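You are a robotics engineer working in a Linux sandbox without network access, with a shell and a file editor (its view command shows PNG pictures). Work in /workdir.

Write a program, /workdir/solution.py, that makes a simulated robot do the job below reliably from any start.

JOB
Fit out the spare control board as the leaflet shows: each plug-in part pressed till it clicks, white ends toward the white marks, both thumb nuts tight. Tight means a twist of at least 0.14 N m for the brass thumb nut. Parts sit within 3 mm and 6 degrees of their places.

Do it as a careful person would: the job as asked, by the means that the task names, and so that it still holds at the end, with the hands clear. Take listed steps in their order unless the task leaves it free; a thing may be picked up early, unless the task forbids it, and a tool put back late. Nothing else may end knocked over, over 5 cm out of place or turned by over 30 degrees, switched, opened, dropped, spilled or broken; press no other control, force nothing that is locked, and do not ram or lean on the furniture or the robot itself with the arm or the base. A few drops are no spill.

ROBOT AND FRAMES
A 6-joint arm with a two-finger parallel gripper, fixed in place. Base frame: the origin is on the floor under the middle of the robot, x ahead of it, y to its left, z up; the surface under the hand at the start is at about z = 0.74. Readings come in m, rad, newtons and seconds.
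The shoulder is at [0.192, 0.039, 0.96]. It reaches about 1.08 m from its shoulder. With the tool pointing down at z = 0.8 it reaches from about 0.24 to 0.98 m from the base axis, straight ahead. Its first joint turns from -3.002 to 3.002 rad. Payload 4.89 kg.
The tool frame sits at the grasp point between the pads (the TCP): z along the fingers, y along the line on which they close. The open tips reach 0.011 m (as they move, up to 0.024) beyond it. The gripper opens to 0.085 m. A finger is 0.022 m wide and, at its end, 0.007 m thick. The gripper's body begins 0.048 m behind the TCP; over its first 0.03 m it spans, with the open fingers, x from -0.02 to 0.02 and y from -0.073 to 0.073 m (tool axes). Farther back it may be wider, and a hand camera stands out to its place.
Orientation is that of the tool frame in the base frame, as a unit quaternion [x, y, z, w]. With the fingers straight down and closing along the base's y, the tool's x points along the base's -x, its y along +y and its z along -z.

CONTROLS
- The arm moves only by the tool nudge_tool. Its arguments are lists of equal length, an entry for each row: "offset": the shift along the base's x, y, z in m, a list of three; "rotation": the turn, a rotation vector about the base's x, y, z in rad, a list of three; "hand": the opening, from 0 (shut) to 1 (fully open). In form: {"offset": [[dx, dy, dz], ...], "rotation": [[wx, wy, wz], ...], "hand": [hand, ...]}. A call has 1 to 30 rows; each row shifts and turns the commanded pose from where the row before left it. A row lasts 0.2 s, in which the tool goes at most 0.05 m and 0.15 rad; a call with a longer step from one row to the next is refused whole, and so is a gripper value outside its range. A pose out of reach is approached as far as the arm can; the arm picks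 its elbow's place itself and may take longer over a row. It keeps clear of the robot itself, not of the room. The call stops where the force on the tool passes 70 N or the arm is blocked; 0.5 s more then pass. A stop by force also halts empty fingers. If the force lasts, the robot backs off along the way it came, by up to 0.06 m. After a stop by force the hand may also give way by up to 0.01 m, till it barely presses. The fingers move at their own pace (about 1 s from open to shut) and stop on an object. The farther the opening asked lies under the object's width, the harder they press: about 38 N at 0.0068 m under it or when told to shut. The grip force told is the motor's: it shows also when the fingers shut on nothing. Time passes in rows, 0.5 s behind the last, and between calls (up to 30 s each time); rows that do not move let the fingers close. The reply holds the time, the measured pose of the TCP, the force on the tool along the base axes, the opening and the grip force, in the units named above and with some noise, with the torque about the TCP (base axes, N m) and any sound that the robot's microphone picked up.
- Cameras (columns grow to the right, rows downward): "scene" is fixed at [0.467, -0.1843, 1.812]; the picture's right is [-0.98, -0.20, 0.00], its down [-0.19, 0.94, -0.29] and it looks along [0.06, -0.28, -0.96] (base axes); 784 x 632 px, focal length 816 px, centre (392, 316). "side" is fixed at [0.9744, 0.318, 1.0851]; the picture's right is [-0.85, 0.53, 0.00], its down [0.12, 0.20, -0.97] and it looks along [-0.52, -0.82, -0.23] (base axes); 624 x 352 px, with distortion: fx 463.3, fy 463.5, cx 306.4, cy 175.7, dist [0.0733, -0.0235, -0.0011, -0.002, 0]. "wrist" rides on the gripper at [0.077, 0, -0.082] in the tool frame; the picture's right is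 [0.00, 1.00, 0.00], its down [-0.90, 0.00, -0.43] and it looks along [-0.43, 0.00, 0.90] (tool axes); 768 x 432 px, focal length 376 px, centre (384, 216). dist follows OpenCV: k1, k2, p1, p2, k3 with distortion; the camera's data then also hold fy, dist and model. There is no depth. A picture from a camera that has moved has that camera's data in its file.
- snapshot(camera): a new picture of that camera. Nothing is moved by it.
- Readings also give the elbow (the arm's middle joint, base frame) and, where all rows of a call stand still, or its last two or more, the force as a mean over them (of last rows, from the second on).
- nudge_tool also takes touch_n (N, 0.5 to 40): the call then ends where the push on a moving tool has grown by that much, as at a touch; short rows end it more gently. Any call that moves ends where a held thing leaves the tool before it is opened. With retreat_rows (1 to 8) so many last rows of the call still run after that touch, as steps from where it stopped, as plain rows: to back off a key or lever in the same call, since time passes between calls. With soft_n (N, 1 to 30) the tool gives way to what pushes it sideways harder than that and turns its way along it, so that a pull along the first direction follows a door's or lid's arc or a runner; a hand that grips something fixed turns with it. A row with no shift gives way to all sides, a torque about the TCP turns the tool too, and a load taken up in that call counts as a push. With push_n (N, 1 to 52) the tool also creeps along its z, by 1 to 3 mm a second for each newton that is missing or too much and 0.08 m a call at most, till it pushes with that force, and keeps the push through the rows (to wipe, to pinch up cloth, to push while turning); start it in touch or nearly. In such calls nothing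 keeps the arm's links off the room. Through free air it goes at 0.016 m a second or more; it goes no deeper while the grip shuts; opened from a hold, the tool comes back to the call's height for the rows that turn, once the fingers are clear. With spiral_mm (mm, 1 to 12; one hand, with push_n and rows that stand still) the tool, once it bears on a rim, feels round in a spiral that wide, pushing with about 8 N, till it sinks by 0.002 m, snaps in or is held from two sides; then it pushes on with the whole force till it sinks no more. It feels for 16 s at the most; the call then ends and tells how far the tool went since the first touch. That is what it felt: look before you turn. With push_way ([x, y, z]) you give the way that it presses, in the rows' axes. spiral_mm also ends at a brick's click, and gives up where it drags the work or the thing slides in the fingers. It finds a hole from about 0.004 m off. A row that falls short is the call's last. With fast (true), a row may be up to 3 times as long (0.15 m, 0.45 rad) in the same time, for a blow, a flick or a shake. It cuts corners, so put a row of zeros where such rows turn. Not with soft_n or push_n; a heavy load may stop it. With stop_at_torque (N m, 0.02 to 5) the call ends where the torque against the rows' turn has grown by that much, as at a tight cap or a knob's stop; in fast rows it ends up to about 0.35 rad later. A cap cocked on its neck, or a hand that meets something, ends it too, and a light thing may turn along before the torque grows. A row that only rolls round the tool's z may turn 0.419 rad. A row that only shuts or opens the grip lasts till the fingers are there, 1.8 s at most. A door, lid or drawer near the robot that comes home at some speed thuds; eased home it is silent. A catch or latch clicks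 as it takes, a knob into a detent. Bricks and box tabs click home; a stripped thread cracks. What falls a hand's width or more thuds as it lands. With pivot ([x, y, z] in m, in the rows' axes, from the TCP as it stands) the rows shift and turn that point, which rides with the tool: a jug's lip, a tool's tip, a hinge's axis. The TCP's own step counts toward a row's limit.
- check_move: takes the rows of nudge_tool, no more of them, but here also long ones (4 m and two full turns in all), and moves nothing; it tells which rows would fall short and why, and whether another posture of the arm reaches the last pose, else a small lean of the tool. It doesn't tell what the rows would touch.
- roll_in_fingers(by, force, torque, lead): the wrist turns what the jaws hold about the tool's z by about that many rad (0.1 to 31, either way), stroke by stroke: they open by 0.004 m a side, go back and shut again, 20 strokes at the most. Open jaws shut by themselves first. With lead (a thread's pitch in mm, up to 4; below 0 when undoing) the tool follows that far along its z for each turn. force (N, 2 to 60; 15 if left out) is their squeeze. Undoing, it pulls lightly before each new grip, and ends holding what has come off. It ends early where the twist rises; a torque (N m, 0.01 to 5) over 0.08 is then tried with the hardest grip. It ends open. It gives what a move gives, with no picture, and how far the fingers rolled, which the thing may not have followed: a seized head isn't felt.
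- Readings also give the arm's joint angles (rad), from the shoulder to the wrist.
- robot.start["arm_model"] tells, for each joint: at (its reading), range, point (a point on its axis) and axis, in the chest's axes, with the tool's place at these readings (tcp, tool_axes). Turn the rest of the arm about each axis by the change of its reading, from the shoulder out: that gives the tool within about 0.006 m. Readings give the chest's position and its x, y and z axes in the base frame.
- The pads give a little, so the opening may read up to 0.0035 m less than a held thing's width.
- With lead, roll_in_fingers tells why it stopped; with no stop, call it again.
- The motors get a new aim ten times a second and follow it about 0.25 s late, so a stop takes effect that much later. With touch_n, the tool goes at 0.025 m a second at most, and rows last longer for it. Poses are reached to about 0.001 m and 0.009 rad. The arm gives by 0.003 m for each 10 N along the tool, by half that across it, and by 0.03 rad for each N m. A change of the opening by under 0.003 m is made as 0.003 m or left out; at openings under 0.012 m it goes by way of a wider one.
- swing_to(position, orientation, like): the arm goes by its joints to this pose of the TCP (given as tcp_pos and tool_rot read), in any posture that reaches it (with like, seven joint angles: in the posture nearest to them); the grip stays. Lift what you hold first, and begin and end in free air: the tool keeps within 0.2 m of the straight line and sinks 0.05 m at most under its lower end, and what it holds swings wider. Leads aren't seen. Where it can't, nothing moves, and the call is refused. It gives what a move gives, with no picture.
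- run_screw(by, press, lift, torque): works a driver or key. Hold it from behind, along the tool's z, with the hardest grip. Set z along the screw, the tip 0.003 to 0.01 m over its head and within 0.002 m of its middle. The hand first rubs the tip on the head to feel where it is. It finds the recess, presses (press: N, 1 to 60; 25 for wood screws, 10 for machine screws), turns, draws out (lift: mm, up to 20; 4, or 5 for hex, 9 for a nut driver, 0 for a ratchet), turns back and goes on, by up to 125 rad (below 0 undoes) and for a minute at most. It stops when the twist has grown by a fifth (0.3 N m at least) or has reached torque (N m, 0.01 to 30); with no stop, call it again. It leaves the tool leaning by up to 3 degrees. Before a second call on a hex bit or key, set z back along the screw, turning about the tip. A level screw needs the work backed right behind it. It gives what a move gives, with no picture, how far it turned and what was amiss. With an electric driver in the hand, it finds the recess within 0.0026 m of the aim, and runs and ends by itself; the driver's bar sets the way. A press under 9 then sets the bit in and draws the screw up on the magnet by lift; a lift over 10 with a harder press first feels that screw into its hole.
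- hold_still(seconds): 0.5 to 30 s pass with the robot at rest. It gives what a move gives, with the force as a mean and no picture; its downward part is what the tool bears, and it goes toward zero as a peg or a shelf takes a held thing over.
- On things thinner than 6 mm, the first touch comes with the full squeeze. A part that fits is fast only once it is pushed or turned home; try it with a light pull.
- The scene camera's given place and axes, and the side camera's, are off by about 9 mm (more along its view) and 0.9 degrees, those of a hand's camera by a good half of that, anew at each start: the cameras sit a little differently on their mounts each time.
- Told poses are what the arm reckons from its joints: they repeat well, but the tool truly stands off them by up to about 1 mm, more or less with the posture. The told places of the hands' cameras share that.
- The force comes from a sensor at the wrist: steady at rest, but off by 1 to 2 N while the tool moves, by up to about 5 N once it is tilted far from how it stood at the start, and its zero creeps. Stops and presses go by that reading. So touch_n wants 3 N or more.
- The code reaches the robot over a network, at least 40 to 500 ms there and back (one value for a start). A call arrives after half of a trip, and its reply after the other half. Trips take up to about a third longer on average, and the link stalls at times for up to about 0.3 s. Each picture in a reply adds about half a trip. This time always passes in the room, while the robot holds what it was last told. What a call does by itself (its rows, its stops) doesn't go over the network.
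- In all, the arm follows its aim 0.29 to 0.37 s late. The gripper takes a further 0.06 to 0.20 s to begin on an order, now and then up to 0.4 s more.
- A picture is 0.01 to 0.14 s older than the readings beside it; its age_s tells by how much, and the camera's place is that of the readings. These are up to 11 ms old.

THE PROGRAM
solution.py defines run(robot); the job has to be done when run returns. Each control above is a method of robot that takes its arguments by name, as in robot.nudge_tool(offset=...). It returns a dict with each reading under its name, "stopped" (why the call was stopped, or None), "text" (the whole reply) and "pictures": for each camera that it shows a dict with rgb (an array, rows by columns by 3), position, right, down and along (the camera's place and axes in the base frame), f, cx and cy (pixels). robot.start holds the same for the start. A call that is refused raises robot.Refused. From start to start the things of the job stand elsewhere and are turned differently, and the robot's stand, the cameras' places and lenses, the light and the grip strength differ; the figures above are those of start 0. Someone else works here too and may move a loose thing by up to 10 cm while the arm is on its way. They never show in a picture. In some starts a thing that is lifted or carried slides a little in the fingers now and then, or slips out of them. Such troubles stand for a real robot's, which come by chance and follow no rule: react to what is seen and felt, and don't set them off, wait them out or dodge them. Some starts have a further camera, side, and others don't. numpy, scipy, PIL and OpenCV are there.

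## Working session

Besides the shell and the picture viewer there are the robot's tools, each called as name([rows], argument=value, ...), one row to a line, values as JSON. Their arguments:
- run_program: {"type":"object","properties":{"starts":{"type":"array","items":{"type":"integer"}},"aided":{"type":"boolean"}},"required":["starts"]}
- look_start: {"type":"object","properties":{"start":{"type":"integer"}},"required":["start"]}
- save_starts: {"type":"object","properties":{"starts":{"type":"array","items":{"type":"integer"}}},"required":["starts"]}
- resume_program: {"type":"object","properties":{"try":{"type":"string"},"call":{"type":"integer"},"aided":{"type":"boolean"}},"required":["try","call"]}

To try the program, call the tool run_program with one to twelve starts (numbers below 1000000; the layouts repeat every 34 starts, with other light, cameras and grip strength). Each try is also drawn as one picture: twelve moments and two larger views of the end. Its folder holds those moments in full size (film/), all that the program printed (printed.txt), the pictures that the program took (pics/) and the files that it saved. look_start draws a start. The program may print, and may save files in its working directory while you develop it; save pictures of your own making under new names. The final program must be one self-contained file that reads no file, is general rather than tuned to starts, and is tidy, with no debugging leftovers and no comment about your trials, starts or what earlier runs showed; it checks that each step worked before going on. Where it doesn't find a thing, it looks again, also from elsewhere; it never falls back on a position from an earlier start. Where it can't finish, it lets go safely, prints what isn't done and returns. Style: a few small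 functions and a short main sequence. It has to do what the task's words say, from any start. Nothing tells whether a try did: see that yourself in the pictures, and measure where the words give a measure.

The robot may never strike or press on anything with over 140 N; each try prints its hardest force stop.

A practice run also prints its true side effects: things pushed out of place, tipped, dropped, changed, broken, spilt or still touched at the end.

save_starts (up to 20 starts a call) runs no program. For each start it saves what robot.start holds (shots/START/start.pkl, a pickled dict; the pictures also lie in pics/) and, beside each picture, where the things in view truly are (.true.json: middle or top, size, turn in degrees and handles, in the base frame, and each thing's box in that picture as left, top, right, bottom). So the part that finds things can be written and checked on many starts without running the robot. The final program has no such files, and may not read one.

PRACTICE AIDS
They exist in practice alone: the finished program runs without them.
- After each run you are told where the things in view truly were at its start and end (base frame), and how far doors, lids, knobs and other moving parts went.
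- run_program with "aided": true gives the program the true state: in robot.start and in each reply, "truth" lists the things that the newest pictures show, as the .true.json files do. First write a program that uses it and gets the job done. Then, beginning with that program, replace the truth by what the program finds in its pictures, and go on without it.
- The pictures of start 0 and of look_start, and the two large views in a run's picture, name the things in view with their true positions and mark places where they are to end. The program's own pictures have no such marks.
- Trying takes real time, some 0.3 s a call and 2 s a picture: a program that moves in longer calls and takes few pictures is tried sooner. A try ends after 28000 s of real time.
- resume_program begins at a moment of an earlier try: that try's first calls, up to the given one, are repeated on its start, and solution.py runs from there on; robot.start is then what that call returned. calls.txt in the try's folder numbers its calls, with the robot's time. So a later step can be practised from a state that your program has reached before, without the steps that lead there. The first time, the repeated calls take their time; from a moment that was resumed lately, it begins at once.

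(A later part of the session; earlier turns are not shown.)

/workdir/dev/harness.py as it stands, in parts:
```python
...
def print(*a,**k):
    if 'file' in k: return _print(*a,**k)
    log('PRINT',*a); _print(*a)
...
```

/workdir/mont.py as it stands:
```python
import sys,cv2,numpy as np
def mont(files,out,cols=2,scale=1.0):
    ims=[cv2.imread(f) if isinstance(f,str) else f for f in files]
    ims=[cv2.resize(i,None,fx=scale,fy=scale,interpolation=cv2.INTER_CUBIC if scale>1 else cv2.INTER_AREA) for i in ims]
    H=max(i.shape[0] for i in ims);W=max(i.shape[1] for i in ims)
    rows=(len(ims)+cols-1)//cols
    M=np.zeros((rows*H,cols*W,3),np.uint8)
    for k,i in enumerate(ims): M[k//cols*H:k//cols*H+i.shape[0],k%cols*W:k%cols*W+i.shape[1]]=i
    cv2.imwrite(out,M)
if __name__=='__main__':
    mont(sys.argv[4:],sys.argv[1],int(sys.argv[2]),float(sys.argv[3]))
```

```bash
cd /workdir && cat src/h_plan.py src/i_work.py dev/harness.py dev/lib.py
```

```text
# ---------------------------------------------------------------- choosing grips

Move = namedtuple("Move", "hand width opening goal release to_seat")
CLEARANCES = ((4, 0, 4), (5, 1, 1.2), (8, 2, 0.4), (12, 3, 0))
REGRASP = 1.5


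def way_out(hands):
    """The steepest way up along which the fingers slide off what they hold."""
    across = hands[..., :3, 1]
    return unit(Z - across * across[..., 2:])


def hold_costs(arm, kind, places, ground, clearances=CLEARANCES, allowed=True, ample=0.5):
    """For each place of a part and each grip: what holding it there costs, infinity where the hand
    does not fit or reach, and how far the jaws can open there."""
    grips, widths, poorness = kind.grips
    costs, openings = np.full((2, len(places), len(grips)), np.inf)
    down, across = places[:, 2, :3] @ grips[:, :3, 2].T, places[:, 2, :3] @ grips[:, :3, 1].T
    place, grip = np.nonzero((down < -0.3) & (abs(across) < 0.8) & allowed)
    hands = places[place] @ grips[grip]
    live = apply(hands, np.array([[-11, 0, 21], [11, 0, 21], [97, 0, -62]]))[..., 2].min(1) > -3
    for height in (0, 50):
        live[live] = arm.reaches(shift(z=height) @ hands[live], ground)
    for width in set(widths):
        left = np.flatnonzero(live & (widths[grip] == width))
        for extra, margin, penalty in clearances:
            room = np.minimum(*(ground.room(hands[left], width + more, margin) for more in (0, extra)))
            slanted = np.flatnonzero(abs(hands[left, 2, 1]) > 0.15)
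            lifted = pose(place=20 * way_out(hands[left[slanted]])) @ hands[left[slanted]]
            room[slanted] = np.minimum(room[slanted], ground.room(lifted, width + extra, margin))
            left, room = left[room > 0.3], room[room > 0.3]
            cost = penalty + poorness[grip[left]] + (lean(hands[left]) / 75) ** 2 + ample * ramp(room, 2, 0.3)
            better = cost < costs[place[left], grip[left]]
            cells = place[left[better]], grip[left[better]]
            costs[cells], openings[cells] = cost[better], width + extra
    return costs, openings


def seat_costs(arm, kind, seats, ground):
    """As hold_costs, for pressing a part home, which wants a firm and upright hold."""
    grips, _, poorness = kind.grips
    square = (lean(grips) < 1) & (norm(grips[:, :2, 3], axis=1) < 0.5)
    costs, openings = hold_costs(arm, kind, seats, ground, CLEARANCES, square if kind.on_posts else lean(grips) < 45, 1.5)
    return costs + poorness + (lean(grips) / 30) ** 2, openings


def stations(arm, kind, ground):
    """The ways a part can rest on the most open patch of table within easy reach."""
    spots = lattice(np.arange(-400, 400, 10), np.arange(-330, -100, 10), [0])
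    clear = sum(ground.under(spots, margin) == 0 for margin in (25, 40, 60, 80, 110))
    reach = norm(spots[:, :2] - arm.base[:2, 3], axis=1)
    merit = clear - 6 * ramp(reach, 520, 380) - 6 * ramp(reach, 720, 900) - norm(spots, axis=1) / 300
    turns = (spin(Z, np.arange(0, 360, 30))[:, None] @ kind.rests).reshape(-1, 4, 4)
    return grounded(kind.shape, centred(kind.shape, turns, spots[merit.argmax()]))


def plan_move(arm, part, seat, ground, shy):
    """The first move on the cheapest way to the seat, through regrasps on the table where needed;
    with no seat, a move onto the table. Shyness varies the choice when a move has gone wrong."""
    kind = part.kind
    grips, widths, _ = kind.grips
    starts, goals = part.pose @ kind.alike, (kind.seats[0] if seat is None else seat) @ kind.alike
    now, openings = hold_costs(arm, kind, starts, ground)
    now = now + shy * RANDOM.uniform(size=now.shape)
    final, releases = seat_costs(arm, kind, goals, ground)
    direct = final.min(0)
    if seat is None or (now + direct).min() > REGRASP:
        halts = stations(arm, kind, ground)
        there, widest = hold_costs(arm, kind, halts, ground, CLEARANCES[-1:])
        onward = np.minimum(direct, 50)
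        for _ in range(3):
            through = there + REGRASP + (there + onward).min(1, initial=60)[:, None]
            onward = np.minimum(onward, through.min(0))
        final, releases = np.r_[final + (np.inf if seat is None else 0), through], np.r_[releases, widest]
        goals = np.r_[goals, halts]
    total = now + final.min(0)
    start, grip = np.unravel_index(total.argmin(), total.shape)
    goal = final[:, grip].argmin()
    if np.isinf(total[start, grip]):
        return None
    return Move(starts[start] @ grips[grip], widths[grip], openings[start, grip], goals[goal] @ grips[grip],
                releases[goal, grip], goal < len(starts))


# ---------------------------------------------------------------- handling a part

class Setback(Exception):
    """A step did not go as planned."""


def require(condition, trouble):
    if not condition:
        raise Setback(trouble)


def see_again(part, view, backdrop=()):
    """Correct the part's pose by the view; says by how far, or infinity if it does not show there."""
    before = part.centre
    support = track(part, view, ACROSS, view.pose[:3, :3], backdrop)
    return norm(part.centre - before) if support > 0.35 else np.inf


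def pick_up(bench, part, move):
    arm, ground, way = bench.arm, bench.ground(part), way_out(move.hand)
    held = inv(move.hand) @ part.pose
    arm.opening = move.opening
    require(arm.travel(shift(*way * 35) @ move.hand, bench.ground()), "the way to it is barred")
    require(see_again(part, arm.look(), bench.things(part)) < 3.5, "it does not lie where it did")
    hand = part.pose @ inv(held)
    room = ground.room(move.hand, move.opening, 0)
    if room < 3 and ground.room(move.hand, move.opening, 2) > room - 0.5:
        require(arm.close_in(hand, way, (15, 7, 3)), "the fingers met something")
        if arm.feel(way, 6 + room):
            arm.move(shift(z=room) @ arm.aim)
        hand[2, 3] = arm.pose[2, 3]
    else:
        require(arm.close_in(hand, way, (15, 6, 2, 0)), "the fingers met something")
    miss = (inv(arm.pose) @ hand)[:3, 3] * [1, 0, 1]
    arm.grip(0)
    require(abs(arm.width - move.width) < 2.5, "the jaws did not close on it squarely")
    part.held = shift(*miss) @ held
    arm.load = apply(part.held, part.shape.corners)
    require(arm.move(shift(*way * 35) @ arm.aim, 7), "it did not come up")
    return held


def carry(bench, part, goal):
    """Bring the part over its goal and check the hold; gives the view from there."""
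    arm = bench.arm
    require(arm.travel(shift(z=20) @ goal @ inv(part.held), bench.ground(part)), "it was lost on the way")
    view = arm.look()
    part.pose = arm.pose @ part.held
    slid = see_again(part, view)
    require(slid < 2, "it has slid in the fingers")
    part.held = inv(arm.pose) @ part.pose
    return view


def release(arm, part, opening):
    part.pose, part.held, arm.load = arm.pose @ part.held, None, None
    arm.move(arm.pose)
    arm.grip(opening)
    arm.move(shift(z=40) @ arm.aim, 8)


def lower(arm, part, hand, opening):
    """Set the held part down by touch."""
    if arm.close_in(hand, Z, (12, 5)):
        arm.feel(Z, 10)
    release(arm, part, opening)


def true_seat(bench, part, view, seat):
    """The seat as this close view has it."""
    board = Thing(BOARD, np.eye(4))
    view.hide(view.cover + bench.parts)
    support = refine(board, [view], LEVEL, (5, 3, 2, 2))
    seen = board.pose @ seat
    return seen if support > 0.35 and norm((seen - seat)[:3, 3]) < 3 else seat


def press_home(arm, part, hand):
    arm.close_in(hand, Z, (14, 10, 7.5))
    rest = arm.force[2]
    for _ in range(14):
        arm.move(shift(z=-2) @ arm.aim)
        if "snap" in arm.reply["text"]:
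            return
        if arm.force[2] - rest > 30:
            break
    raise Setback("it did not click")


def lay_on_posts(arm, part, hand):
    if arm.close_in(hand, Z, (16, 13, 11.5)):
        arm.feel(Z, 15)
    require(arm.pose[2, 3] - hand[2, 3] < (2.5 if part.kind is HOODS else 7.5), "it caught on a stud")


def tighten(arm, part, hand):
    for _ in range(6):
        arm.reply = arm.robot.roll_in_fingers(by=25, force=30, torque=0.25, lead=0.8)
        arm.aim, arm.opening = arm.pose, arm.width
        if "torque asked" in (arm.reply["stopped"] or ""):
            return require(abs(arm.pose[2, 3] - hand[2, 3]) < 2.5, "it jammed before it was down")
    raise Setback("it did not get tight")


def carry_out(bench, part, move):
    arm = bench.arm
    goal = move.goal @ pick_up(bench, part, move)
    view = carry(bench, part, goal)
    if not move.to_seat:
        return lower(arm, part, goal @ inv(part.held), move.release)
    hand = true_seat(bench, part, view, goal) @ inv(part.held)
    (lay_on_posts if part.kind.on_posts else press_home)(arm, part, hand)
    if part.kind is NUTS:
        tighten(arm, part, hand)
    release(arm, part, max(move.release, arm.width))
    part.pose = goal
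    require(see_again(part, arm.look()) < 2.5, "it does not show in its place")
    part.pose, part.seated = goal, True


def recover(bench, part):
    """After a setback: lay down what the hand still holds, and get the hand clear."""
    arm, ground = bench.arm, bench.ground(part)
    if part.held is not None and arm.opening == 0 and arm.width > 2:
        arm.move(shift(z=25) @ arm.pose, 5)
        hands = stations(arm, part.kind, ground) @ inv(part.held)
        merit = 100 * arm.reaches(hands, ground) + 10 * ground.room(hands, arm.width, 3).clip(-30, 0) - lean(hands) / 10
        arm.travel(shift(z=25) @ hands[merit.argmax()], ground)
        lower(arm, part, hands[merit.argmax()], arm.width + 10)
    elif part.held is not None:
        release(arm, part, arm.width + 4)
    else:
        arm.grip(max(arm.opening, arm.width + 4))
        arm.move(shift(*way_out(arm.aim) * 35) @ arm.aim, 7)


def on_board(part):
    return not part.seated and (abs(part.centre[:2]) < [133, 86]).all()


def bring(bench, kind, seat, wanted=lambda part: not part.seated):
    """Bring a wanted part of the kind to the seat, or with no seat onto the table; says whether it got there."""
    arm, setbacks = bench.arm, 0
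    for _ in range(14):
        parts = sorted((part for part in bench.parts if part.kind is kind and wanted(part)),
                       key=lambda part: norm(part.centre - arm.pose[:3, 3]))
        if not parts:
            return seat is None
        moves = ((part, plan_move(arm, part, seat, bench.ground(part), 0.7 * setbacks)) for part in parts)
        part, move = next((pair for pair in moves if pair[1]), (parts[0], None))
        try:
            require(move, "the fingers find no room at it")
            carry_out(bench, part, move)
        except Setback as trouble:
            print(f"{kind.name}: {trouble}")
            setbacks += 1
            recover(bench, part)
        if part.seated:
            return True
        bench.find_again(part)
    return False


def fit_out(bench):
    """Work through the leaflet's steps; gives the names of the parts that are not in place."""
    for kind in KINDS:
        bring(bench, kind, None, on_board)
    undone = []
    for kind in KINDS:
        for seat in kind.seats:
            if (kind.on_posts and undone) or not bring(bench, kind, seat):
                undone.append(kind.name)
    return undone


def run(robot):
    arm = Arm(robot)
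    bench = Bench(arm)
    if not calibrate(arm, bench.ground()):
        print("Nothing is done: the control board was not found.")
        return
    bench.take_stock()
    undone = fit_out(bench)
    arm.move(shift(z=100) @ arm.aim)
    print("Not done: " + ", ".join(undone) if undone else "The board is fitted out.")
import glob,time,pickle,resource,traceback,os
for _f in sorted(glob.glob('/workdir/src/?_*.py')): exec(compile(open(_f).read(),_f,'exec'))
np.set_printoptions(precision=1,suppress=True,linewidth=200)
LOG=open('log.txt','w'); S=dict(arm=None,n=0,t0=time.time(),bench=None,truth={})
def log(*a):
    print('[%d]'%S['n'],*a,file=LOG,flush=True)
_print=print
def overlay(view,things,sc=1,crop=None,col=(0,255,0),txt=''):
    im=cv2.resize(view.rgb[...,::-1],None,fx=sc,fy=sc,interpolation=cv2.INTER_CUBIC)
    for t in things:
        p=t.shape.edges_seen(apply(inv(t.pose),view.pose[:3,3]))[0]
        for q in view.project(apply(t.pose,p)):
            if abs(q).max()<5000: cv2.circle(im,tuple(map(int,np.round((q+.5)*sc-.5))),0,col,1)
    if crop is not None: im=cv2.getRectSubPix(im,(int(crop[1]*sc),)*2,tuple(map(float,np.clip(view.project(crop[0]),0,view.size)*sc)))
    if txt: cv2.putText(im,txt,(3,13),0,.45,(0,255,255),1)
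    return im
os.makedirs('ov',exist_ok=True)
def save(tag,im): cv2.imwrite('ov/%04d_%s.jpg'%(S['n'],tag),im,[cv2.IMWRITE_JPEG_QUALITY,92])
def tilt_of(P): return np.degrees(np.arccos(np.clip(P[2,2],-1,1)))
def sg(H): return '%+d'%(lean(H)*np.sign(H[2,0]+1e-6))
class Proxy:
    def __init__(s,r): s.r=r; s.start=r.start; s.Refused=r.Refused
    def __getattr__(s,name):
        def call(**k):
            rep=getattr(s.r,name)(**k); S['n']+=1
            if name!='snapshot':
                extra=[l for l in rep['text'].split('\n') if l and not l.startswith(('t:','tcp_pos','tool_rot','wrist_force','torque:','gripper_w','finger_f','joint','elbow','chest','truth'))]
                if extra: log('   ',name,'|'.join(extra)[:230],'F',np.array(rep['wrist_force']),'w %.1f'%(rep['gripper_width']*1000))
            if 'truth' in rep and name=='snapshot':
                tr=rep['truth']; S['truth']=tr['things'] if isinstance(tr,dict) else tr
            return rep
        return call
def true_near(c):
    T=[t for t in S['truth'] if max(t.get('size',[1]))<.23]
    if not T: return ''
    d=[apply(S['arm'].base,np.multiply(t['centre'],1000))-c for t in T]; i=np.argmin(norm(d,axis=1))
    return 'TRUE %s d%s tilt %s'%(T[i]['name'][:6],d[i],T[i]['tilt'])
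def wrap(name,after=None,before=None,owner=None):
    f=getattr(owner,name) if owner else globals()[name]
    def g(*a,**k):
        pre=before(*a,**k) if before else None
        r=f(*a,**k)
        if after: after(r,pre,*a,**k)
        return r
    setattr(owner,name,g) if owner else globals().__setitem__(name,g)
wrap('__init__',lambda r,p,self,arm:S.update(arm=arm,bench=self),owner=Bench)
wrap('calibrate',lambda r,p,arm,g:log('cal',r,'base',arm.base[:3,3],'fingers',arm.fingers[:3,3],'mount',arm.mount[:3,3],'cpu %d'%time.process_time()))
wrap('find_fixtures',lambda r,p,V,b:(log('fixtures',[(t.pose[:2,3].round().tolist(),round(heading(t.pose[:3,0]))) for t in r],'cpu %d'%time.process_time())))
wrap('note_cloths',lambda r,p,self,V:log('cloths',[(t.shape.corners.min(0),t.shape.corners.max(0)) for t in self.fixtures[4:]]),owner=Bench)
wrap('take_stock',lambda r,p,self:log('stock',len(self.parts),'cpu %d real %d rss %d'%(time.process_time(),time.time()-S['t0'],resource.getrusage(0).ru_maxrss/1e3)),owner=Bench)
def a_fit(r,p,kind,views,spot,*a):
    part,m=r; log('  fit',kind.name,'at',part.centre,'tilt %d merit %.2f'%(tilt_of(part.pose),m),'off spot %.0f'%norm(part.centre-spot),true_near(part.centre))
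    save('fit',np.hstack([overlay(v,[part],1.5,(part.centre,130 if kind is not HOODS else 330)) for v in views]))
wrap('fit_part',a_fit)
wrap('inspect',lambda r,p,self,kind,spot:r or log('  inspect NO',kind.name,spot),owner=Bench)
wrap('survey',lambda r,p,self,t,slant=0:log('  survey',len(t),slant),owner=Bench)
def a_plan(mv,p,arm,part,seat,g,shy):
    if mv is None: return log('PLAN',part.kind.name,part.centre,'NONE')
    goal=mv.goal@inv(mv.hand)@part.pose
    log('PLAN',part.kind.name,part.centre.round(),'tilt %d'%tilt_of(part.pose),f'pick {sg(mv.hand)} w{mv.width:.0f}+{mv.opening-mv.width:.0f} -> {sg(mv.goal)} +{mv.release-mv.width:.0f}','SEAT' if mv.to_seat else 'rest%d'%tilt_of(goal),goal[:2,3].round(),'tip',apply(inv(part.pose)@mv.hand,Z*finger_tip(mv.width)))
wrap('plan_move',a_plan)
def a_track(r,pre,thing,view,*a):
    log('  track sup %.2f'%r,'shift',thing.centre-pre,true_near(thing.centre)); save('track',overlay(view,[thing],2,(thing.centre,130 if thing.shape is not HOOD else 330)))
wrap('track',a_track,lambda thing,*a:thing.centre)
wrap('true_seat',lambda r,p,b,part,view,seat:log('  seat shift',(r-seat)[:3,3]))
wrap('close_in',lambda r,p,arm,goal,way,d:log('  close_in',r,'miss',(arm.pose-shift(*way*d[-1])@goal)[:3,3],'%.1f deg'%angle_between(arm.pose,goal)),owner=Arm)
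wrap('grip',lambda r,p,arm,o:o==0 and log('  grip w %.1f'%arm.width,'F',arm.force),owner=Arm)
for _n in ('press_home','lay_on_posts','tighten','lower'):
    wrap(_n,lambda r,p,arm,part,hand,*a,_n=_n:_n=='lower' or log('  ',_n,'at',(arm.pose-hand)[:3,3],'F',arm.force))
def print(*a,**k):
    if 'file' in k: return _print(*a,**k)
    log('PRINT',*a); _print(*a)
_run=run
def run(robot):
    try: _run(Proxy(robot))
    except Exception: log(traceback.format_exc()); _print('CRASH',traceback.format_exc()[-300:])
    log('END cpu %d real %d rss %d'%(time.process_time(),time.time()-S['t0'],resource.getrusage(0).ru_maxrss/1e3))
import glob,sys,pickle,json,time
sys.path.insert(0,'/workdir')
from mont import mont
for _f in sorted(glob.glob('/workdir/src/?_*.py')): exec(compile(open(_f).read(),_f,'exec'))
np.set_printoptions(precision=2,suppress=True,linewidth=170)
def overlay(view,things,sc=1,crop=None,col=(0,255,0),txt=''):
    im=cv2.resize(view.rgb[...,::-1],None,fx=sc,fy=sc,interpolation=cv2.INTER_CUBIC)
    for t in things:
        p=t.shape.edges_seen(apply(inv(t.pose),view.pose[:3,3]))[0]
        for q in view.project(apply(t.pose,p)):
            if abs(q).max()<5000: cv2.circle(im,tuple(map(int,np.round((q+.5)*sc-.5))),0,col,1)
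    if crop is not None: im=cv2.getRectSubPix(im,(int(crop[1]*sc),)*2,tuple(map(float,np.clip(view.project(crop[0]),0,view.size)*sc)))
    if txt: cv2.putText(im,txt,(3,13),0,.45,(0,255,255),1)
    return im
def start(s): return pickle.load(open(f'/workdir/shots/{s}/start.pkl','rb'))
def load(s):
    d=pickle.load(open(sorted(glob.glob(f'/workdir/runs/*_start{s}/data.pkl'))[-1],'rb'))
    return d
def mkview(p,base,mount=np.eye(4)):
    v=View(dict(p,rgb=cv2.imdecode(p['png'],1)),base,mount,[Thing(Shape(finger_prisms(p['width']),2),base@p['hand'])]); v.tag=p['tag']; v.width=p['width']; v.truth=p['truth']; return v
STARTS=[36,37,40,42,44,48,50,53,58,61,64,65]
KN={'step':DRIVERS,'proc':PROCESSORS,'oran':RELAYS,'red ':FUSES[0],'blue':FUSES[1],'yell':FUSES[2],'bras':NUTS}
def cases():
    for s,n,c,tilt,yaw,P,base,mount,fx in pickle.load(open('/workdir/dev/parts.pkl','rb')):
        yield s,n,c,tilt,yaw,(lambda:[mkview(p,base,mount) for p in P]),[Thing(BOARD,np.eye(4)),Thing(MODULE_HOLDER,fx[1]),Thing(HOOD,fx[2]),Thing(HOOD_HOLDER,fx[3])]
def tilt_of(P): return np.degrees(np.arccos(np.clip(P[2,2],-1,1)))
```

```bash
cd /workdir && sed -i "s/'elbow','chest','truth'))/'elbow','chest','truth','mean force','force on the tool changed'))/" dev/harness.py && grep -v "mean force\|force on the tool changed" runs/014_start1/log.txt | sed -n '60,260p' | cut -c1-200
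```

```text
[303] PLAN stepper driver [-132.  118.    8.] tilt 96 pick +4 w23+12 -> +3 +12 rest96 [ 109. -246.] tip [-5.4 -0.  13.3]
[305]   track sup 0.57 shift [-0.  0. -0.] TRUE steppe d[-0.6  0.1  0.2] tilt 96
[308]   close_in True miss [-0.8 -0.3  0.6] 0.4 deg
[311]   grip w 22.7 F [0.6 0.1 0.6]
[315]   track sup 0.67 shift [ 0.7  0.2 -0.3] TRUE steppe d[0.3 0.7 1.3] tilt 96
[317]   close_in True miss [-0.6  0.4  0.8] 0.3 deg
[327]   fit stepper driver at [ 120.1 -238.9    7.5] tilt 96 merit 2.76 off spot 3 TRUE steppe d[-1.1 -0.3 -0. ] tilt 96
[327] PLAN stepper driver [ 120. -239.    7.] tilt 96 pick -26 w23+12 -> +70 +12 rest0 [ 120. -240.] tip [-2.4 -0.  11.7]
[330]   track sup 0.64 shift [ 0.  0. -0.] TRUE steppe d[-1.1 -0.4  0. ] tilt 96
[333]   close_in True miss [-1.   0.6 -0.5] 0.1 deg
[336]   grip w 22.7 F [1.1 0.3 1.1]
[340]   track sup 0.71 shift [ 1.3 -0.  -1.3] TRUE steppe d[-0.3 -0.2  0.1] tilt 1
[342]   close_in True miss [-0.2  0.1  0. ] 0.3 deg
[352]   fit stepper driver at [ 119.  -240.6   12. ] tilt 0 merit 2.44 off spot 9 TRUE steppe d[-1.   0.4  0.5] tilt 0
[352] PLAN stepper driver [ 119. -241.   12.] tilt 0 pick +0 w23+12 -> +0 +12 SEAT [19. 42.] tip [0.  0.  7.9]
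[354]   track sup 0.75 shift [-0.1 -0.  -0.1] TRUE steppe d[-0.9  0.4  0.6] tilt 0
[358]   close_in True miss [-0.   0.1  0.6] 0.3 deg
[359]   grip w 22.7 F [-0.1 -0.2  0.5]
[362]   track sup 0.69 shift [ 0.1 -0.1  0. ] TRUE steppe d[-0.9  0.2 -0.1] tilt 1
[362]   seat shift [ 0.2  0.4 -0.3]
[365]   close_in False miss [-0.2 -0.1 -0. ] 0.3 deg
[372]     nudge_tool heard: snap F [-3.8  1.5 12.2] w 22.7
[372]    press_home at [-0.7 -0.2  0.2] F [-1.5 -3.8 12.2]
[376]   track sup 0.62 shift [-0.1  0.  -0.1] TRUE steppe d[-0.4 -0.   0.3] tilt 0
[376] PLAN stepper driver [-387.   50.    8.] tilt 96 pick -26 w23+12 -> +70 +12 rest0 [ 120. -240.] tip [-2.4  0.  11.7]
[378]   track sup 0.74 shift [ 0.2  0.1 -0.3] TRUE steppe d[-0.7 -0.7  0.1] tilt 96
[381]   close_in True miss [ 0.3 -0.1 -0. ] 0.3 deg
[384]   grip w 22.7 F [ 0.7 -0.4  0.5]
[388]   track sup 0.75 shift [ 1.2 -0.3 -1.2] TRUE steppe d[-0.3 -0.3  0.3] tilt 1
[390]   close_in True miss [-0.2  0.2  0.9] 0.5 deg
[400]   fit stepper driver at [ 120.9 -239.5   11.6] tilt 0 merit 2.51 off spot 9 TRUE steppe d[-0.9  0.3  0.9] tilt 0
[400] PLAN stepper driver [ 121. -240.   12.] tilt 0 pick +0 w23+12 -> +0 +12 SEAT [57. 42.] tip [0.  0.  7.9]
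[402]   track sup 0.73 shift [0.  0.2 0. ] TRUE steppe d[-0.9  0.1  0.9] tilt 0
[406]   close_in True miss [ 0.   0.3 -0. ] 0.1 deg
[407]   grip w 22.7 F [-0.4  0.7  0.4]
[410]   track sup 0.69 shift [-0.2 -0.1 -0.1] TRUE steppe d[-0.2 -0.5  0.8] tilt 1
[410]   seat shift [-0.2  0.4 -0.7]
[413]   close_in True miss [ 0.1 -0.6  0.1] 0.2 deg
[420]     nudge_tool heard: snap F [-4.8  3.5 10.9] w 22.7
[420]    press_home at [ 0.  -0.6 -0.1] F [-3.5 -4.8 10.9]
[424]   track sup 0.70 shift [ 0.1 -0.1  0. ] TRUE steppe d[-0.6  0.   0.3] tilt 0
[424] PLAN processor [-121. -178.    7.] tilt 0 pick +0 w49+12 -> +0 +12 SEAT [-80. -34.] tip [-0.  -0.   7.9]
[426]   track sup 0.65 shift [0.1 0.2 0.1] TRUE proces d[-0.4 -0.8  0.6] tilt 0
[430]   close_in True miss [ 0.6 -0.1  0. ] 0.4 deg
[431]   grip w 48.8 F [-0.3 -0.1  0.5]
[434]   track sup 0.67 shift [ 0.7 -0.4 -0.3] TRUE proces d[-1.2  0.4  1. ] tilt 0
[434]   seat shift [-0.5  0.2 -0.7]
[437]   close_in True miss [ 0.1 -0.2  0.2] 0.4 deg
[451] PRINT processor: it did not click
[455]   close_in True miss [ 0.5 -0.1  0.3] 0.4 deg
[466]   fit processor at [ 120.  -241.7    7.1] tilt 0 merit 3.39 off spot 8 TRUE proces d[-0.9 -0.5  0.4] tilt 0
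[466] PLAN processor [ 120. -242.    7.] tilt 0 pick +0 w49+12 -> +0 +12 SEAT [-80. -34.] tip [-0.  -0.   7.9]
[468]   track sup 0.93 shift [ 0.2  0.3 -0.1] TRUE proces d[-1.1 -0.8  0.5] tilt 0
[472]   close_in True miss [ 0.3 -0.4  0.2] 0.2 deg
[473]   grip w 48.8 F [-0.5 -0.2  0.6]
[476]   track sup 0.63 shift [ 0.9 -0.2  0.4] TRUE proces d[0.2 0.5 0.1] tilt 0
[476]   seat shift [-0.1  0.3 -1. ]
[479]   close_in True miss [-0.6 -0.1  0.5] 0.6 deg
[492] PRINT processor: it did not click
[496]   close_in True miss [ 0.3 -0.4 -0.2] 0.2 deg
[507]   fit processor at [ 119.9 -240.3    6.9] tilt 0 merit 3.43 off spot 8 TRUE proces d[0.1 0.  0.6] tilt 0
[507] PLAN processor [ 120. -240.    7.] tilt 0 pick +0 w49+12 -> +0 +12 SEAT [-80. -34.] tip [-0.  -0.   7.9]
[510]   track sup 0.90 shift [ 0.5 -0.2 -0.2] TRUE proces d[-0.4  0.3  0.8] tilt 0
[514]   close_in True miss [-0.1  0.3  0.4] 0.3 deg
[515]   grip w 48.8 F [-0.2 -0.   0.2]
[518]   track sup 0.78 shift [-0.3  0.3  0.2] TRUE proces d[-1.  -0.1  0.6] tilt 0
[518]   seat shift [-0.4  0.6 -0.5]
[521]   close_in True miss [-0.3  0.7 -0.4] 0.1 deg
[535] PRINT processor: it did not click
[539]   close_in True miss [ 0.3 -0.5  0.3] 0.3 deg
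[549]   fit processor at [ 120.5 -238.9    6.9] tilt 0 merit 3.46 off spot 8 TRUE proces d[-0.5  0.7  0.5] tilt 0
[549] PLAN processor [ 121. -239.    7.] tilt 0 pick +0 w49+12 -> +0 +12 SEAT [-80. -34.] tip [-0.   0.   6.4]
[552]   track sup 0.86 shift [ 0.1  0.1 -0.1] TRUE proces d[-0.6  0.6  0.6] tilt 0
[556]   close_in True miss [ 0.1  0.6 -0.1] 0.3 deg
[557]   grip w 48.8 F [-0.3  0.8  0.7]
[560]   track sup 0.79 shift [ 0.1  0.2 -0.1] TRUE proces d[-0.8  0.5  0.2] tilt 0
[560]   seat shift [-0.6  0.6 -0.6]
[563]   close_in True miss [-0.8 -0.7  0.4] 0.2 deg
[570]     nudge_tool heard: snap F [-1.4 -1.6 13.3] w 48.8
[570]    press_home at [0.3 0.  0.2] F [ 1.6 -1.4 13.3]
[574]   track sup 0.94 shift [ 0.3  0.8 -0.1] TRUE proces d[-0.9 -0.4 -0.2] tilt 0
[574] PLAN relay [-343.  -39.    8.] tilt 89 pick -20 w20+12 -> +70 +12 rest0 [ 120. -240.] tip [ 1.8  0.  13.2]
[576]   track sup 0.53 shift [-0.3 -0.1 -0.3] TRUE orange d[ 0.3  0.5 -0.3] tilt 90
[580]   close_in True miss [ 0.5  0.3 -0.4] 0.4 deg
[581]   grip w 20.3 F [-0.5  0.3 -0.8]
[584]   track sup 0.71 shift [0.2 0.4 0. ] TRUE orange d[-0.7 -0.2 -0.1] tilt 0
[586]   close_in True miss [-0.4 -0.6 -0.3] 0.3 deg
[597]   fit relay at [ 120.8 -241.3   13. ] tilt 0 merit 2.47 off spot 6 TRUE orange d[-0.8  0.1  0.5] tilt 0
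[597] PLAN relay [ 121. -241.   13.] tilt 0 pick +0 w20+12 -> +0 +12 SEAT [-22. -34.] tip [-0.  0.  8.]
[600]   track sup 0.83 shift [-0.9  0.5  0.5] TRUE orange d[ 0.2 -0.4 -0. ] tilt 0
[604]   close_in True miss [0.2 0.1 0.1] 0.4 deg
[605]   grip w 20.3 F [0.7 0.7 0.8]
[608]   track sup 0.35 shift [-0.8 -0.1 -0.4] TRUE orange d[ 0.8  0.  -0.5] tilt 1
[608] PRINT relay: it has slid in the fingers
[612]   close_in True miss [-0.2  0.9  0.7] 0.2 deg
[622]   fit relay at [ 120.7 -239.4   14.6] tilt 0 merit 2.50 off spot 8 TRUE orange d[-0.7  0.2 -1.1] tilt 0
[622] PLAN relay [ 121. -239.   15.] tilt 0 pick +0 w17+12 -> +0 +12 SEAT [-22. -34.] tip [-0.  0.  8.]
[624]   track sup 0.53 shift [-0.2 -0.1 -0. ] TRUE orange d[-0.5  0.3 -1.1] tilt 0
[628]   close_in True miss [ 0.4  0.3 -0.6] 0.4 deg
[629]   grip w 16.3 F [0.3 0.7 0.6]
[632]   track sup 0.68 shift [ 1.1 -0.4 -0.2] TRUE orange d[-1.3  0.1 -0.9] tilt 1
[632]   seat shift [-0. -0.  0.]
[635]   close_in True miss [ 0.6 -0.4  0.6] 0.4 deg
[641]     nudge_tool heard: snap F [-2.4  1.1 12.2] w 16.3
[641]    press_home at [ 0.4 -0.1  0.9] F [-1.1 -2.4 12.2]
[645]   track sup 0.65 shift [-0.3  0.4  0.2] TRUE orange d[-0.3 -0.4 -0.4] tilt 0
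[645] PLAN relay [-335.  107.    7.] tilt 89 pick -29 w20+12 -> +59 +12 rest0 [ 120. -240.] tip [-0.2 -0.  13.7]
[647]   track sup 0.74 shift [0.1 0.1 0.2] TRUE orange d[-0.9 -0.2  0.2] tilt 90
[650]   close_in True miss [ 0.2 -0.2  0.1] 0.6 deg
[653]   grip w 20.3 F [-0.5  0.3 -1.7]
[656]   track sup 0.62 shift [ 0.5 -0.4 -0.1] TRUE orange d[-0.1  0.2  0.6] tilt 1
[658]   close_in True miss [0.1 0.  0.2] 0.2 deg
[668]   fit relay at [ 120.8 -239.8   14.7] tilt 0 merit 2.56 off spot 8 TRUE orange d[-0.7  0.6 -1.2] tilt 0
[668] PLAN relay [ 121. -240.   15.] tilt 0 pick +0 w20+12 -> +0 +12 SEAT [ 18. -34.] tip [ 0. -0.  8.]
[670]   track sup 0.84 shift [ 0.1  0.1 -0.1] TRUE orange d[-0.8  0.5 -1.2] tilt 0
[674]   close_in True miss [0.4 0.4 0.5] 0.3 deg
[675]   grip w 20.3 F [-0.2  0.6  0.2]
[679]   track sup 0.40 shift [-1.3 -0.3 -0.6] TRUE orange d[ 1.8 -0.2 -0.3] tilt 1
[679]   seat shift [-0.2  0.2 -0.8]
[682]   close_in True miss [0.6 0.6 0.4] 0.4 deg
[695] PRINT relay: it did not click
[700]   close_in True miss [ 0.  -0.6 -0.4] 0.3 deg
[710]   fit relay at [ 118.2 -240.5   14.5] tilt 0 merit 2.40 off spot 8 TRUE orange d[-0.2  0.2 -1.1] tilt 0
[710] PLAN relay [ 118. -240.   15.] tilt 0 pick +0 w20+12 -> +0 +12 SEAT [ 18. -34.] tip [-0.  0.  8.]
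[713]   track sup 0.82 shift [ 0.3 -0.1 -0.1] TRUE orange d[-0.5  0.3 -1. ] tilt 0
[717]   close_in True miss [-0.2  1.   0.3] 0.2 deg
[718]   grip w 20.3 F [ 0.1  0.8 -0.4]
[721]   track sup 0.83 shift [ 0.4 -0.3 -0.2] TRUE orange d[-0.7  0.1 -0.6] tilt 1
[721]   seat shift [-0.2  0.2 -0.4]
[724]   close_in True miss [-0.1 -0.3  0.3] 0.2 deg
[730]     nudge_tool heard: snap F [-6.3 -0.1 11.5] w 20.3
[730]    press_home at [ 0.5 -0.4  1.1] F [ 0.1 -6.3 11.5]
[734]   track sup 0.84 shift [-0.6  0.   0.3] TRUE orange d[-0.  -0.1 -0.4] tilt 0
[734] PLAN red fuse [ 39. 118.   3.] tilt 86 pick -3 w19+12 -> -3 +12 rest87 [ 111. -240.] tip [ 1.5  0.  15.2]
[736]   track sup 0.89 shift [-0.1 -0.2 -0.1] TRUE red fu d[-1.1  0.2 -0.1] tilt 87
[739]   close_in True miss [-0.3 -0.4  0.1] 0.5 deg
[742]   grip w 19.2 F [0.5 0.4 0.3]
[745]   track sup 0.54 shift [ 0.9 -0.2  0.5] TRUE red fu d[-0.7  0.   0.7] tilt 87
[747]   close_in True miss [ 0.1  0.4 -0.2] 0.5 deg
[758]   fit red fuse at [ 120.2 -239.8    1.7] tilt 87 merit 2.77 off spot 6 TRUE red fu d[-1.2 -0.4 -0.3] tilt 87
[758] PLAN red fuse [ 120. -240.    2.] tilt 87 pick +67 w19+12 -> -20 +12 SEAT [ 56. -34.] tip [-9.  -0.  10.6]
[760]   track sup 0.73 shift [-0.6 -0.   0.5] TRUE red fu d[-0.6 -0.4 -0.8] tilt 87
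[763]   close_in True miss [ 0.1  0.6 -0.9] 0.1 deg
[766]   grip w 19.2 F [1.7 0.6 1.2]
[770]   track sup 0.92 shift [ 0.4 -0.1 -0.4] TRUE red fu d[-0.5  0.5 -0.3] tilt 0
[770]   seat shift [ 0.3  0.1 -0.2]
[773]   close_in True miss [ 0.1 -0.   0.2] 0.5 deg
[780]     nudge_tool heard: snap F [-1.3  1.5 10.5] w 19.2
[780]    press_home at [ 0.4  0.3 -1.1] F [-1.5 -1.3 10.5]
[784]   track sup 0.59 shift [ 0.2  0.3 -0.2] TRUE red fu d[-0.8 -0.4 -0.1] tilt 1
[784] PLAN blue fuse [  -0. -219.    1.] tilt 87 pick -3 w19+12 -> -3 +12 rest87 [  -9. -260.] tip [ 0.  -0.  15.3]
[786]   track sup 0.82 shift [ 0.  -0.1 -0. ] TRUE blue f d[-0.6  0.4  0.2] tilt 87
[789]   close_in True miss [0.1 0.  0.2] 0.3 deg
[792]   grip w 19.2 F [-0.1  0.6 -0.2]
[795]   track sup 0.67 shift [0.9 0.  0.5] TRUE blue f d[-0.9 -0.5  1.2] tilt 87
[797]   close_in True miss [-0.3 -0.2  0.2] 0.3 deg
[808]   fit blue fuse at [  -0.6 -259.9    1.4] tilt 87 merit 3.01 off spot 6 TRUE blue f d[-0.4 -0.1 -0.1] tilt 87
[808] PLAN blue fuse [  -1. -260.    1.] tilt 87 pick -3 w19+12 -> -3 +12 rest87 [  -9. -260.] tip [-0.  -0.  15.3]
[810]   track sup 0.81 shift [-0.1  0.2 -0.1] TRUE blue f d[-0.2 -0.2 -0.1] tilt 87
[813]   close_in True miss [-0.3  0.2  0. ] 0.1 deg
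[816]   grip w 19.2 F [-0.3  0.6 -1. ]
[819]   track sup 0.64 shift [ 0.  -0.1  0. ] TRUE blue f d[-0.8  0.3  0.4] tilt 87
[821]   close_in True miss [ 0.9 -0.   1.1] 0.1 deg
[832]   fit blue fuse at [   0.8 -259.7    1.4] tilt 87 merit 3.03 off spot 6 TRUE blue f d[-0.8 -0.3 -0.2] tilt 87
[832] PLAN blue fuse [   1. -260.    1.] tilt 87 pick -2 w19+12 -> -3 +12 rest87 [  -9. -260.] tip [ 0.  -0.  15.3]
[834]   track sup 0.81 shift [0.1 0.1 0.1] TRUE blue f d[-0.9 -0.3 -0.2] tilt 87
[837]   close_in True miss [0.  0.7 0.1] 0.7 deg
[840]   grip w 19.2 F [-0.2  0.5 -1.2]
[843]   track sup 0.69 shift [0.2 0.1 0.1] TRUE blue f d[-0.9  0.1  1.2] tilt 86
[845]   close_in True miss [-0.3  0.7  0.4] 0.3 deg
[856]   fit blue fuse at [  -1.2 -259.8    1.5] tilt 86 merit 2.99 off spot 6 TRUE blue f d[-0.8 -0.2 -0.3] tilt 87
[856] PLAN blue fuse [  -1. -260.    2.] tilt 86 pick +66 w19+12 -> -20 +12 SEAT [ 83. -34.] tip [-9.   0.  10.6]
[858]   track sup 0.82 shift [-0.3  0.1  0.2] TRUE blue f d[-0.5 -0.3 -0.5] tilt 87
[861]   close_in True miss [ 0.3 -0.2  0.9] 0.4 deg
[864]   grip w 19.2 F [ 1.5 -0.   0.7]
[868]   track sup 0.83 shift [ 0.7  0.5 -0.7] TRUE blue f d[-0.7 -0.2  0.8] tilt 1
[868]   seat shift [ 0.1  0.1 -0.5]
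[871]   close_in True miss [0.5 0.2 0.5] 0.6 deg
[878]     nudge_tool heard: snap F [-2.   1.5 12.4] w 19.2
[878]    press_home at [ 0.4  0.7 -0.8] F [-1.5 -2.  12.4]
[882]   track sup 0.59 shift [ 0.3  0.3 -0.3] TRUE blue f d[-0.9 -0.5 -0. ] tilt 1
[882] PLAN yellow fuse [ -18. -138.    1.] tilt 86 pick -3 w19+12 -> -3 +12 rest87 [  -9. -200.] tip [-0.   0.  15.3]
[885]   track sup 0.85 shift [-0.   0.1 -0.1] TRUE yellow d[-0.7 -0.3  0.1] tilt 87
[888]   close_in True miss [ 0.6 -0.1 -0. ] 0.6 deg
[891]   grip w 19.2 F [-0.5 -0.2 -0.6]
[894]   track sup 0.58 shift [0.7 0.1 0.4] TRUE yellow d[-0.3  0.1  0.7] tilt 87
[896]   close_in True miss [-0.2 -0.9  0.1] 0.2 deg
[907]   fit yellow fuse at [   0.2 -200.6    1.5] tilt 87 merit 2.99 off spot 6 TRUE yellow d[-1.1 -0.4 -0.1] tilt 87
[907] PLAN yellow fuse [   0. -201.    2.] tilt 87 pick +67 w19+12 -> -20 +12 SEAT [110. -34.] tip [-9.   0.  10.6]
[909]   track sup 0.82 shift [-0.4  0.1  0.3] TRUE yellow d[-0.7 -0.5 -0.5] tilt 87
[912]   close_in True miss [-0.2  0.2  0.3] 0.2 deg
[915]   grip w 19.2 F [ 1.6 -0.1  1.1]
[919]   track sup 0.90 shift [ 0.8  0.1 -0.8] TRUE yellow d[-0.2 -0.2  0.4] tilt 0
[919]   seat shift [-0.1  0.1 -0.5]
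[922]   close_in True miss [0.6 0.6 0.2] 0.3 deg
[930]     nudge_tool heard: snap F [-2.1 -0.2 13. ] w 19.2
[930]    press_home at [ 1.8  0.2 -2.5] F [ 0.2 -2.1 13. ]
[934]   track sup 0.66 shift [ 0.2  0.3 -0.2] TRUE yellow d[-0.8 -0.6 -0. ] tilt 1
[935] PRINT Not done: hood, thumb nut, thumb nut
[935] END cpu 108 real 680 rss 640
```

```bash
cd /workdir && ls runs/014_start1 | head -20; sed -n '435,453p' runs/014_start1/calls.txt | cut -c1-250; grep -n "^\[43[5-9]\]\|^\[44[0-9]\]\|^\[45[01]\]\|^\[56[0-9]\]" runs/014_start1/log.txt | cut -c1-220
```

```text
calls.txt
film
film.png
log.txt
ov
pics
printed.txt
solution.py
435 796.2 s nudge_tool
436 797.3 s nudge_tool
437 798.2 s nudge_tool
438 799.0 s nudge_tool
439 799.9 s nudge_tool
440 800.8 s nudge_tool
441 801.6 s nudge_tool
442 802.5 s nudge_tool
443 803.4 s nudge_tool
444 804.2 s nudge_tool
445 805.1 s nudge_tool
446 806.0 s nudge_tool
447 806.8 s nudge_tool
448 807.7 s nudge_tool
449 808.6 s nudge_tool
450 809.5 s nudge_tool
451 810.3 s nudge_tool
452 812.4 s nudge_tool
453 817.8 s nudge_tool
242:[437]   close_in True miss [ 0.1 -0.2  0.2] 0.4 deg
243:[451] PRINT processor: it did not click
288:[560]   track sup 0.79 shift [ 0.1  0.2 -0.1] TRUE proces d[-0.8  0.5  0.2] tilt 0
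289:[560]   seat shift [-0.6  0.6 -0.6]
290:[563]   close_in True miss [-0.8 -0.7  0.4] 0.2 deg
```

```bash
cd /workdir && cp solution.py dev/stub.py && cat solution.py && cat > solution.py <<'E'
import numpy as np
np.set_printoptions(precision=1,suppress=True)
def run(robot):
    r=robot.start; p0=np.array(r['tcp_pos']); print(r['tcp_pos'],r['tool_rot'])
    for i in range(9):
        r=robot.nudge_tool(offset=[[0,0,-.002]],rotation=[[0,0,0]],hand=[0])
        print((np.array(r['tcp_pos'])-p0)*1000,np.array(r['wrist_force']),np.array(r['torque'])*1000,'snap' in r['text'])
    robot.snapshot(camera='wrist')
E
```

```text
import sys; sys.path.insert(0,'/workdir/dev')
from harness import run
```

resume_program(try="014_start1", call=437, aided=true)

```text
start 1: the program ran to its end; ended at 806 s after 10 calls; force stops 0; side effects: control cpu is still touched; picture: runs/015_start1/film.png
truly, at the start (base frame, m): vented hood middle [0.798, -0.478, 0.767], turned 0.0 degrees; stepper driver middle [0.925, -0.028, 0.748], turned 63.0 degrees; stepper driver middle [0.856, 0.227, 0.748], turned -104.0 degrees; stepper driver middle [0.936, -0.144, 0.748], turned -151.0 degrees; stepper driver middle [0.696, -0.008, 0.748], turned -161.0 degrees; processor module middle [0.628, -0.04, 0.748], turned 123.0 degrees; orange relay middle [0.913, 0.175, 0.748], turned -39.0 degrees; orange relay middle [0.768, 0.182, 0.748], turned -61.0 degrees; red fuse middle [0.925, -0.198, 0.742], turned -167.0 degrees; blue fuse middle [0.588, -0.16, 0.742], turned -166.0 degrees; yellow fuse middle [0.669, -0.142, 0.742], turned -1.0 degrees; brass thumb nut middle [0.642, -0.406, 0.747], turned 149.0 degrees; brass thumb nut middle [0.688, -0.3, 0.747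], turned 54.0 degrees; module holder middle [0.802, 0.08, 0.747], turned -90.0 degrees
truly, at the end (base frame, m): vented hood middle [0.798, -0.478, 0.767], turned 0.0 degrees; stepper driver middle [0.849, -0.179, 0.768], turned -90.0 degrees; stepper driver middle [0.849, -0.217, 0.768], turned -90.0 degrees; stepper driver middle [0.849, -0.141, 0.768], turned -90.0 degrees; stepper driver middle [0.849, -0.103, 0.768], turned -90.0 degrees; processor module middle [0.773, -0.08, 0.766], turned -90.0 degrees; orange relay middle [0.913, 0.175, 0.748], turned -39.0 degrees; orange relay middle [0.768, 0.182, 0.748], turned -61.0 degrees; red fuse middle [0.925, -0.198, 0.742], turned -167.0 degrees; blue fuse middle [0.588, -0.16, 0.742], turned -166.0 degrees; yellow fuse middle [0.669, -0.142, 0.742], turned -1.0 degrees; brass thumb nut middle [0.642, -0.406, 0.747], turned 149.0 degrees; brass thumb nut middle [0.688, -0.3, 0.747], turned 54.0 degrees; module holder middle [0.802, 0.08, 0.747], turned -90.0 degrees; control board leaflet middle [1.078, -0.099, 0.873], turned -89.0 degrees; fuse and hood holder middle [0.798, -0.449, 0.756], turned -90.0 degrees
truly, parts that move: light switch rocker turns from -7 (shut) to 7 (open) degrees: 7 at the start, 7 to 7 on the way, 7 at the end
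[0.7733, -0.0789, 0.7921] [0.708, -0.707, -0.001, 0.004]
[ 0.3 -0.2 -1.2] [ 0.6 -0.8  2. ] [50. 40.  0.] False
[ 0.2 -0.4 -2.4] [0.  0.  3.9] [ 0. 70. 10.] False
[ 0.5 -0.3 -3.1] [-0.8  0.1  6.6] [30. 90. 10.] False
[ 0.7 -0.3 -3.6] [-2.   0.9 10.1] [-40.  70.  10.] False
[ 0.6 -0.3 -3.8] [-3.   0.8 13.3] [ 20. 110. -10.] False
[ 0.6 -0.3 -3.9] [-5.   1.5 17.5] [-70. -40. -40.] False
[ 0.4 -0.3 -4.9] [-6.   1.3 19.6] [-10.  20. -30.] False
[ 0.  -0.2 -6.4] [-6.5  1.2 21.2] [  0.  20. -40.] False
[-0.2 -0.2 -7. ] [-8.7  0.4 22.9] [ 10. 110. -40.] False
```

```bash
cd /workdir && ls runs/015_start1/pics runs/015_start1/film; python3 - <<'E'
import cv2,glob
f=sorted(glob.glob('/workdir/runs/015_start1/pics/*wrist.png'))[-1]
im=cv2.imread(f); cv2.imwrite('/tmp/a.png',cv2.resize(im[150:432,200:570],None,fx=3,fy=3,interpolation=cv2.INTER_CUBIC))
import json
for g in sorted(glob.glob('/workdir/runs/015_start1/pics/*.json'))[-2:]: print(g,open(g).read()[:300])
E
```

```text
runs/015_start1/film:
00_0s.png
01_32s.png
02_73s.png
03_111s.png
04_155s.png
05_195s.png
06_266s.png
07_336s.png
08_418s.png
09_520s.png
10_678s.png
11_806s.png

runs/015_start1/pics:
494_wrist.json
494_wrist.png
/workdir/runs/015_start1/pics/494_wrist.json {"position": [0.7736, -0.1561, 0.867], "right": [-1.0, -0.0009, 0.0031], "down": [0.0006, 0.9061, 0.423], "along": [-0.0032, 0.423, -0.9061], "f": 375.7, "cx": 384.0, "cy": 216.0, "age_s": 0.097}
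```

View /tmp/a.png

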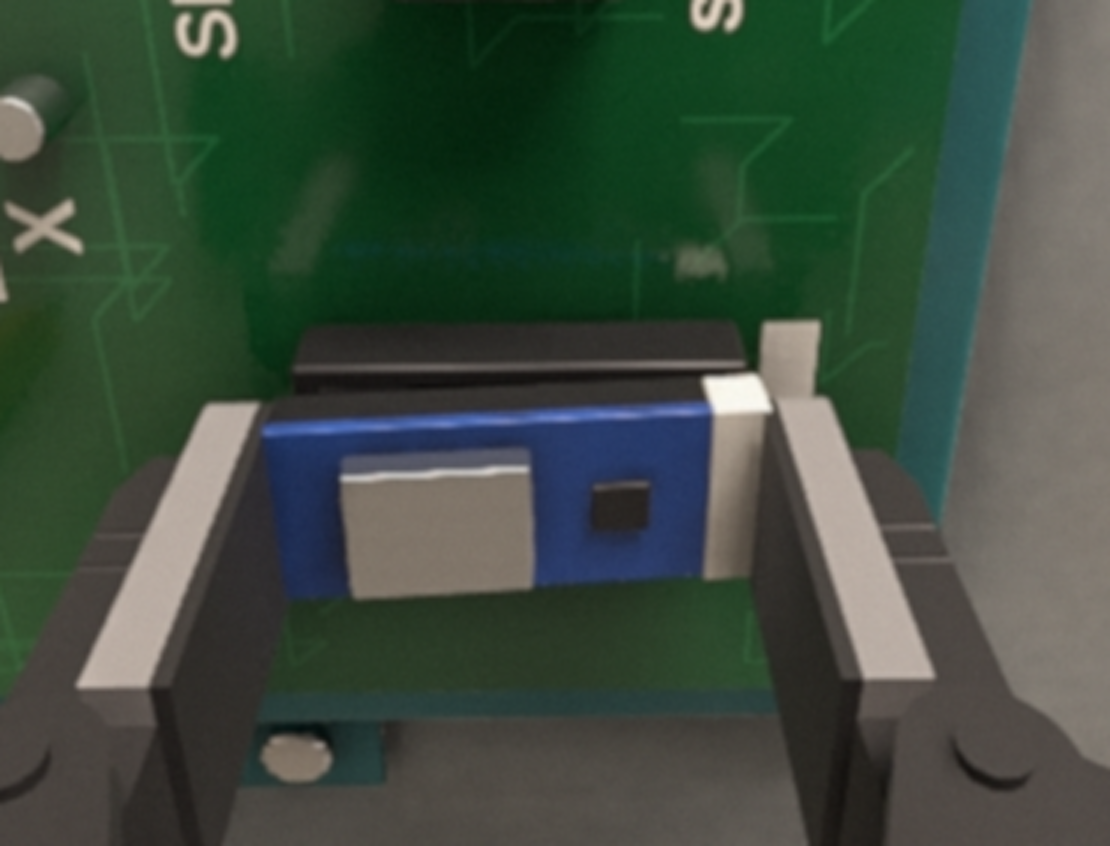

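```bash
cd /workdir && cat > solution.py <<'E'
import numpy as np
np.set_printoptions(precision=1,suppress=True)
def show(r,p0):
    print((np.array(r['tcp_pos'])-p0)*1000,np.array(r['wrist_force']),np.array(r['torque'])*1000,r['t'],r['stopped'],[l for l in r['text'].split('\n') if not l.startswith(('t:','tcp','tool','wrist','torque','grip','finger','joint','elbow','chest','truth','mean'))])
def run(robot):
    r=robot.start; p0=np.array(r['tcp_pos']); print(r['tcp_pos'],r['tool_rot'])
    r=robot.nudge_tool(offset=[[0,0,0]]*3,rotation=[[0,0,0]]*3,hand=[0]*3,push_n=22,spiral_mm=3,push_way=[0,0,-1])
    show(r,p0)
    robot.snapshot(camera='wrist')
E
```

```text
(no output)
```

resume_program(try="014_start1", call=437, aided=true)

```text
start 1: the program ran to its end; ended at 807 s after 2 calls; force stops 0; side effects: control cpu is still touched; picture: runs/016_start1/film.png
truly, at the start (base frame, m): vented hood middle [0.798, -0.478, 0.767], turned 0.0 degrees; stepper driver middle [0.925, -0.028, 0.748], turned 63.0 degrees; stepper driver middle [0.856, 0.227, 0.748], turned -104.0 degrees; stepper driver middle [0.936, -0.144, 0.748], turned -151.0 degrees; stepper driver middle [0.696, -0.008, 0.748], turned -161.0 degrees; processor module middle [0.628, -0.04, 0.748], turned 123.0 degrees; orange relay middle [0.913, 0.175, 0.748], turned -39.0 degrees; orange relay middle [0.768, 0.182, 0.748], turned -61.0 degrees; red fuse middle [0.925, -0.198, 0.742], turned -167.0 degrees; blue fuse middle [0.588, -0.16, 0.742], turned -166.0 degrees; yellow fuse middle [0.669, -0.142, 0.742], turned -1.0 degrees; brass thumb nut middle [0.642, -0.406, 0.747], turned 149.0 degrees; brass thumb nut middle [0.688, -0.3, 0.747], turned 54.0 degrees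; module holder middle [0.802, 0.08, 0.747], turned -90.0 degrees
truly, at the end (base frame, m): vented hood middle [0.798, -0.478, 0.767], turned 0.0 degrees; stepper driver middle [0.849, -0.179, 0.768], turned -90.0 degrees; stepper driver middle [0.849, -0.217, 0.768], turned -90.0 degrees; stepper driver middle [0.849, -0.141, 0.768], turned -90.0 degrees; stepper driver middle [0.849, -0.103, 0.768], turned -90.0 degrees; processor module middle [0.773, -0.08, 0.764], turned -90.0 degrees; orange relay middle [0.913, 0.175, 0.748], turned -39.0 degrees; orange relay middle [0.768, 0.182, 0.748], turned -61.0 degrees; red fuse middle [0.925, -0.198, 0.742], turned -167.0 degrees; blue fuse middle [0.588, -0.16, 0.742], turned -166.0 degrees; yellow fuse middle [0.669, -0.142, 0.742], turned -1.0 degrees; brass thumb nut middle [0.642, -0.406, 0.747], turned 149.0 degrees; brass thumb nut middle [0.688, -0.3, 0.747], turned 54.0 degrees; module holder middle [0.802, 0.08, 0.747], turned -90.0 degrees; control board leaflet middle [1.078, -0.099, 0.873], turned -89.0 degrees; fuse and hood holder middle [0.798, -0.449, 0.756], turned -90.0 degrees
[0.7733, -0.0789, 0.7921] [0.708, -0.707, -0.001, 0.004]
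[-0.8 -0.2 -7.5] [ 1.6 -0.8  0. ] [ 20. 130.  30.] 806.6 stopped in row 3: it sank and bears again, or is held from two sides; the commanded pose is now the measured one ['the tool went since the first touch: [-0.0014, 0.0001, -0.0044]', 'heard: snap', 'stopped in row 3: it sank and bears again, or is held from two sides; the commanded pose is now the measured one']
```

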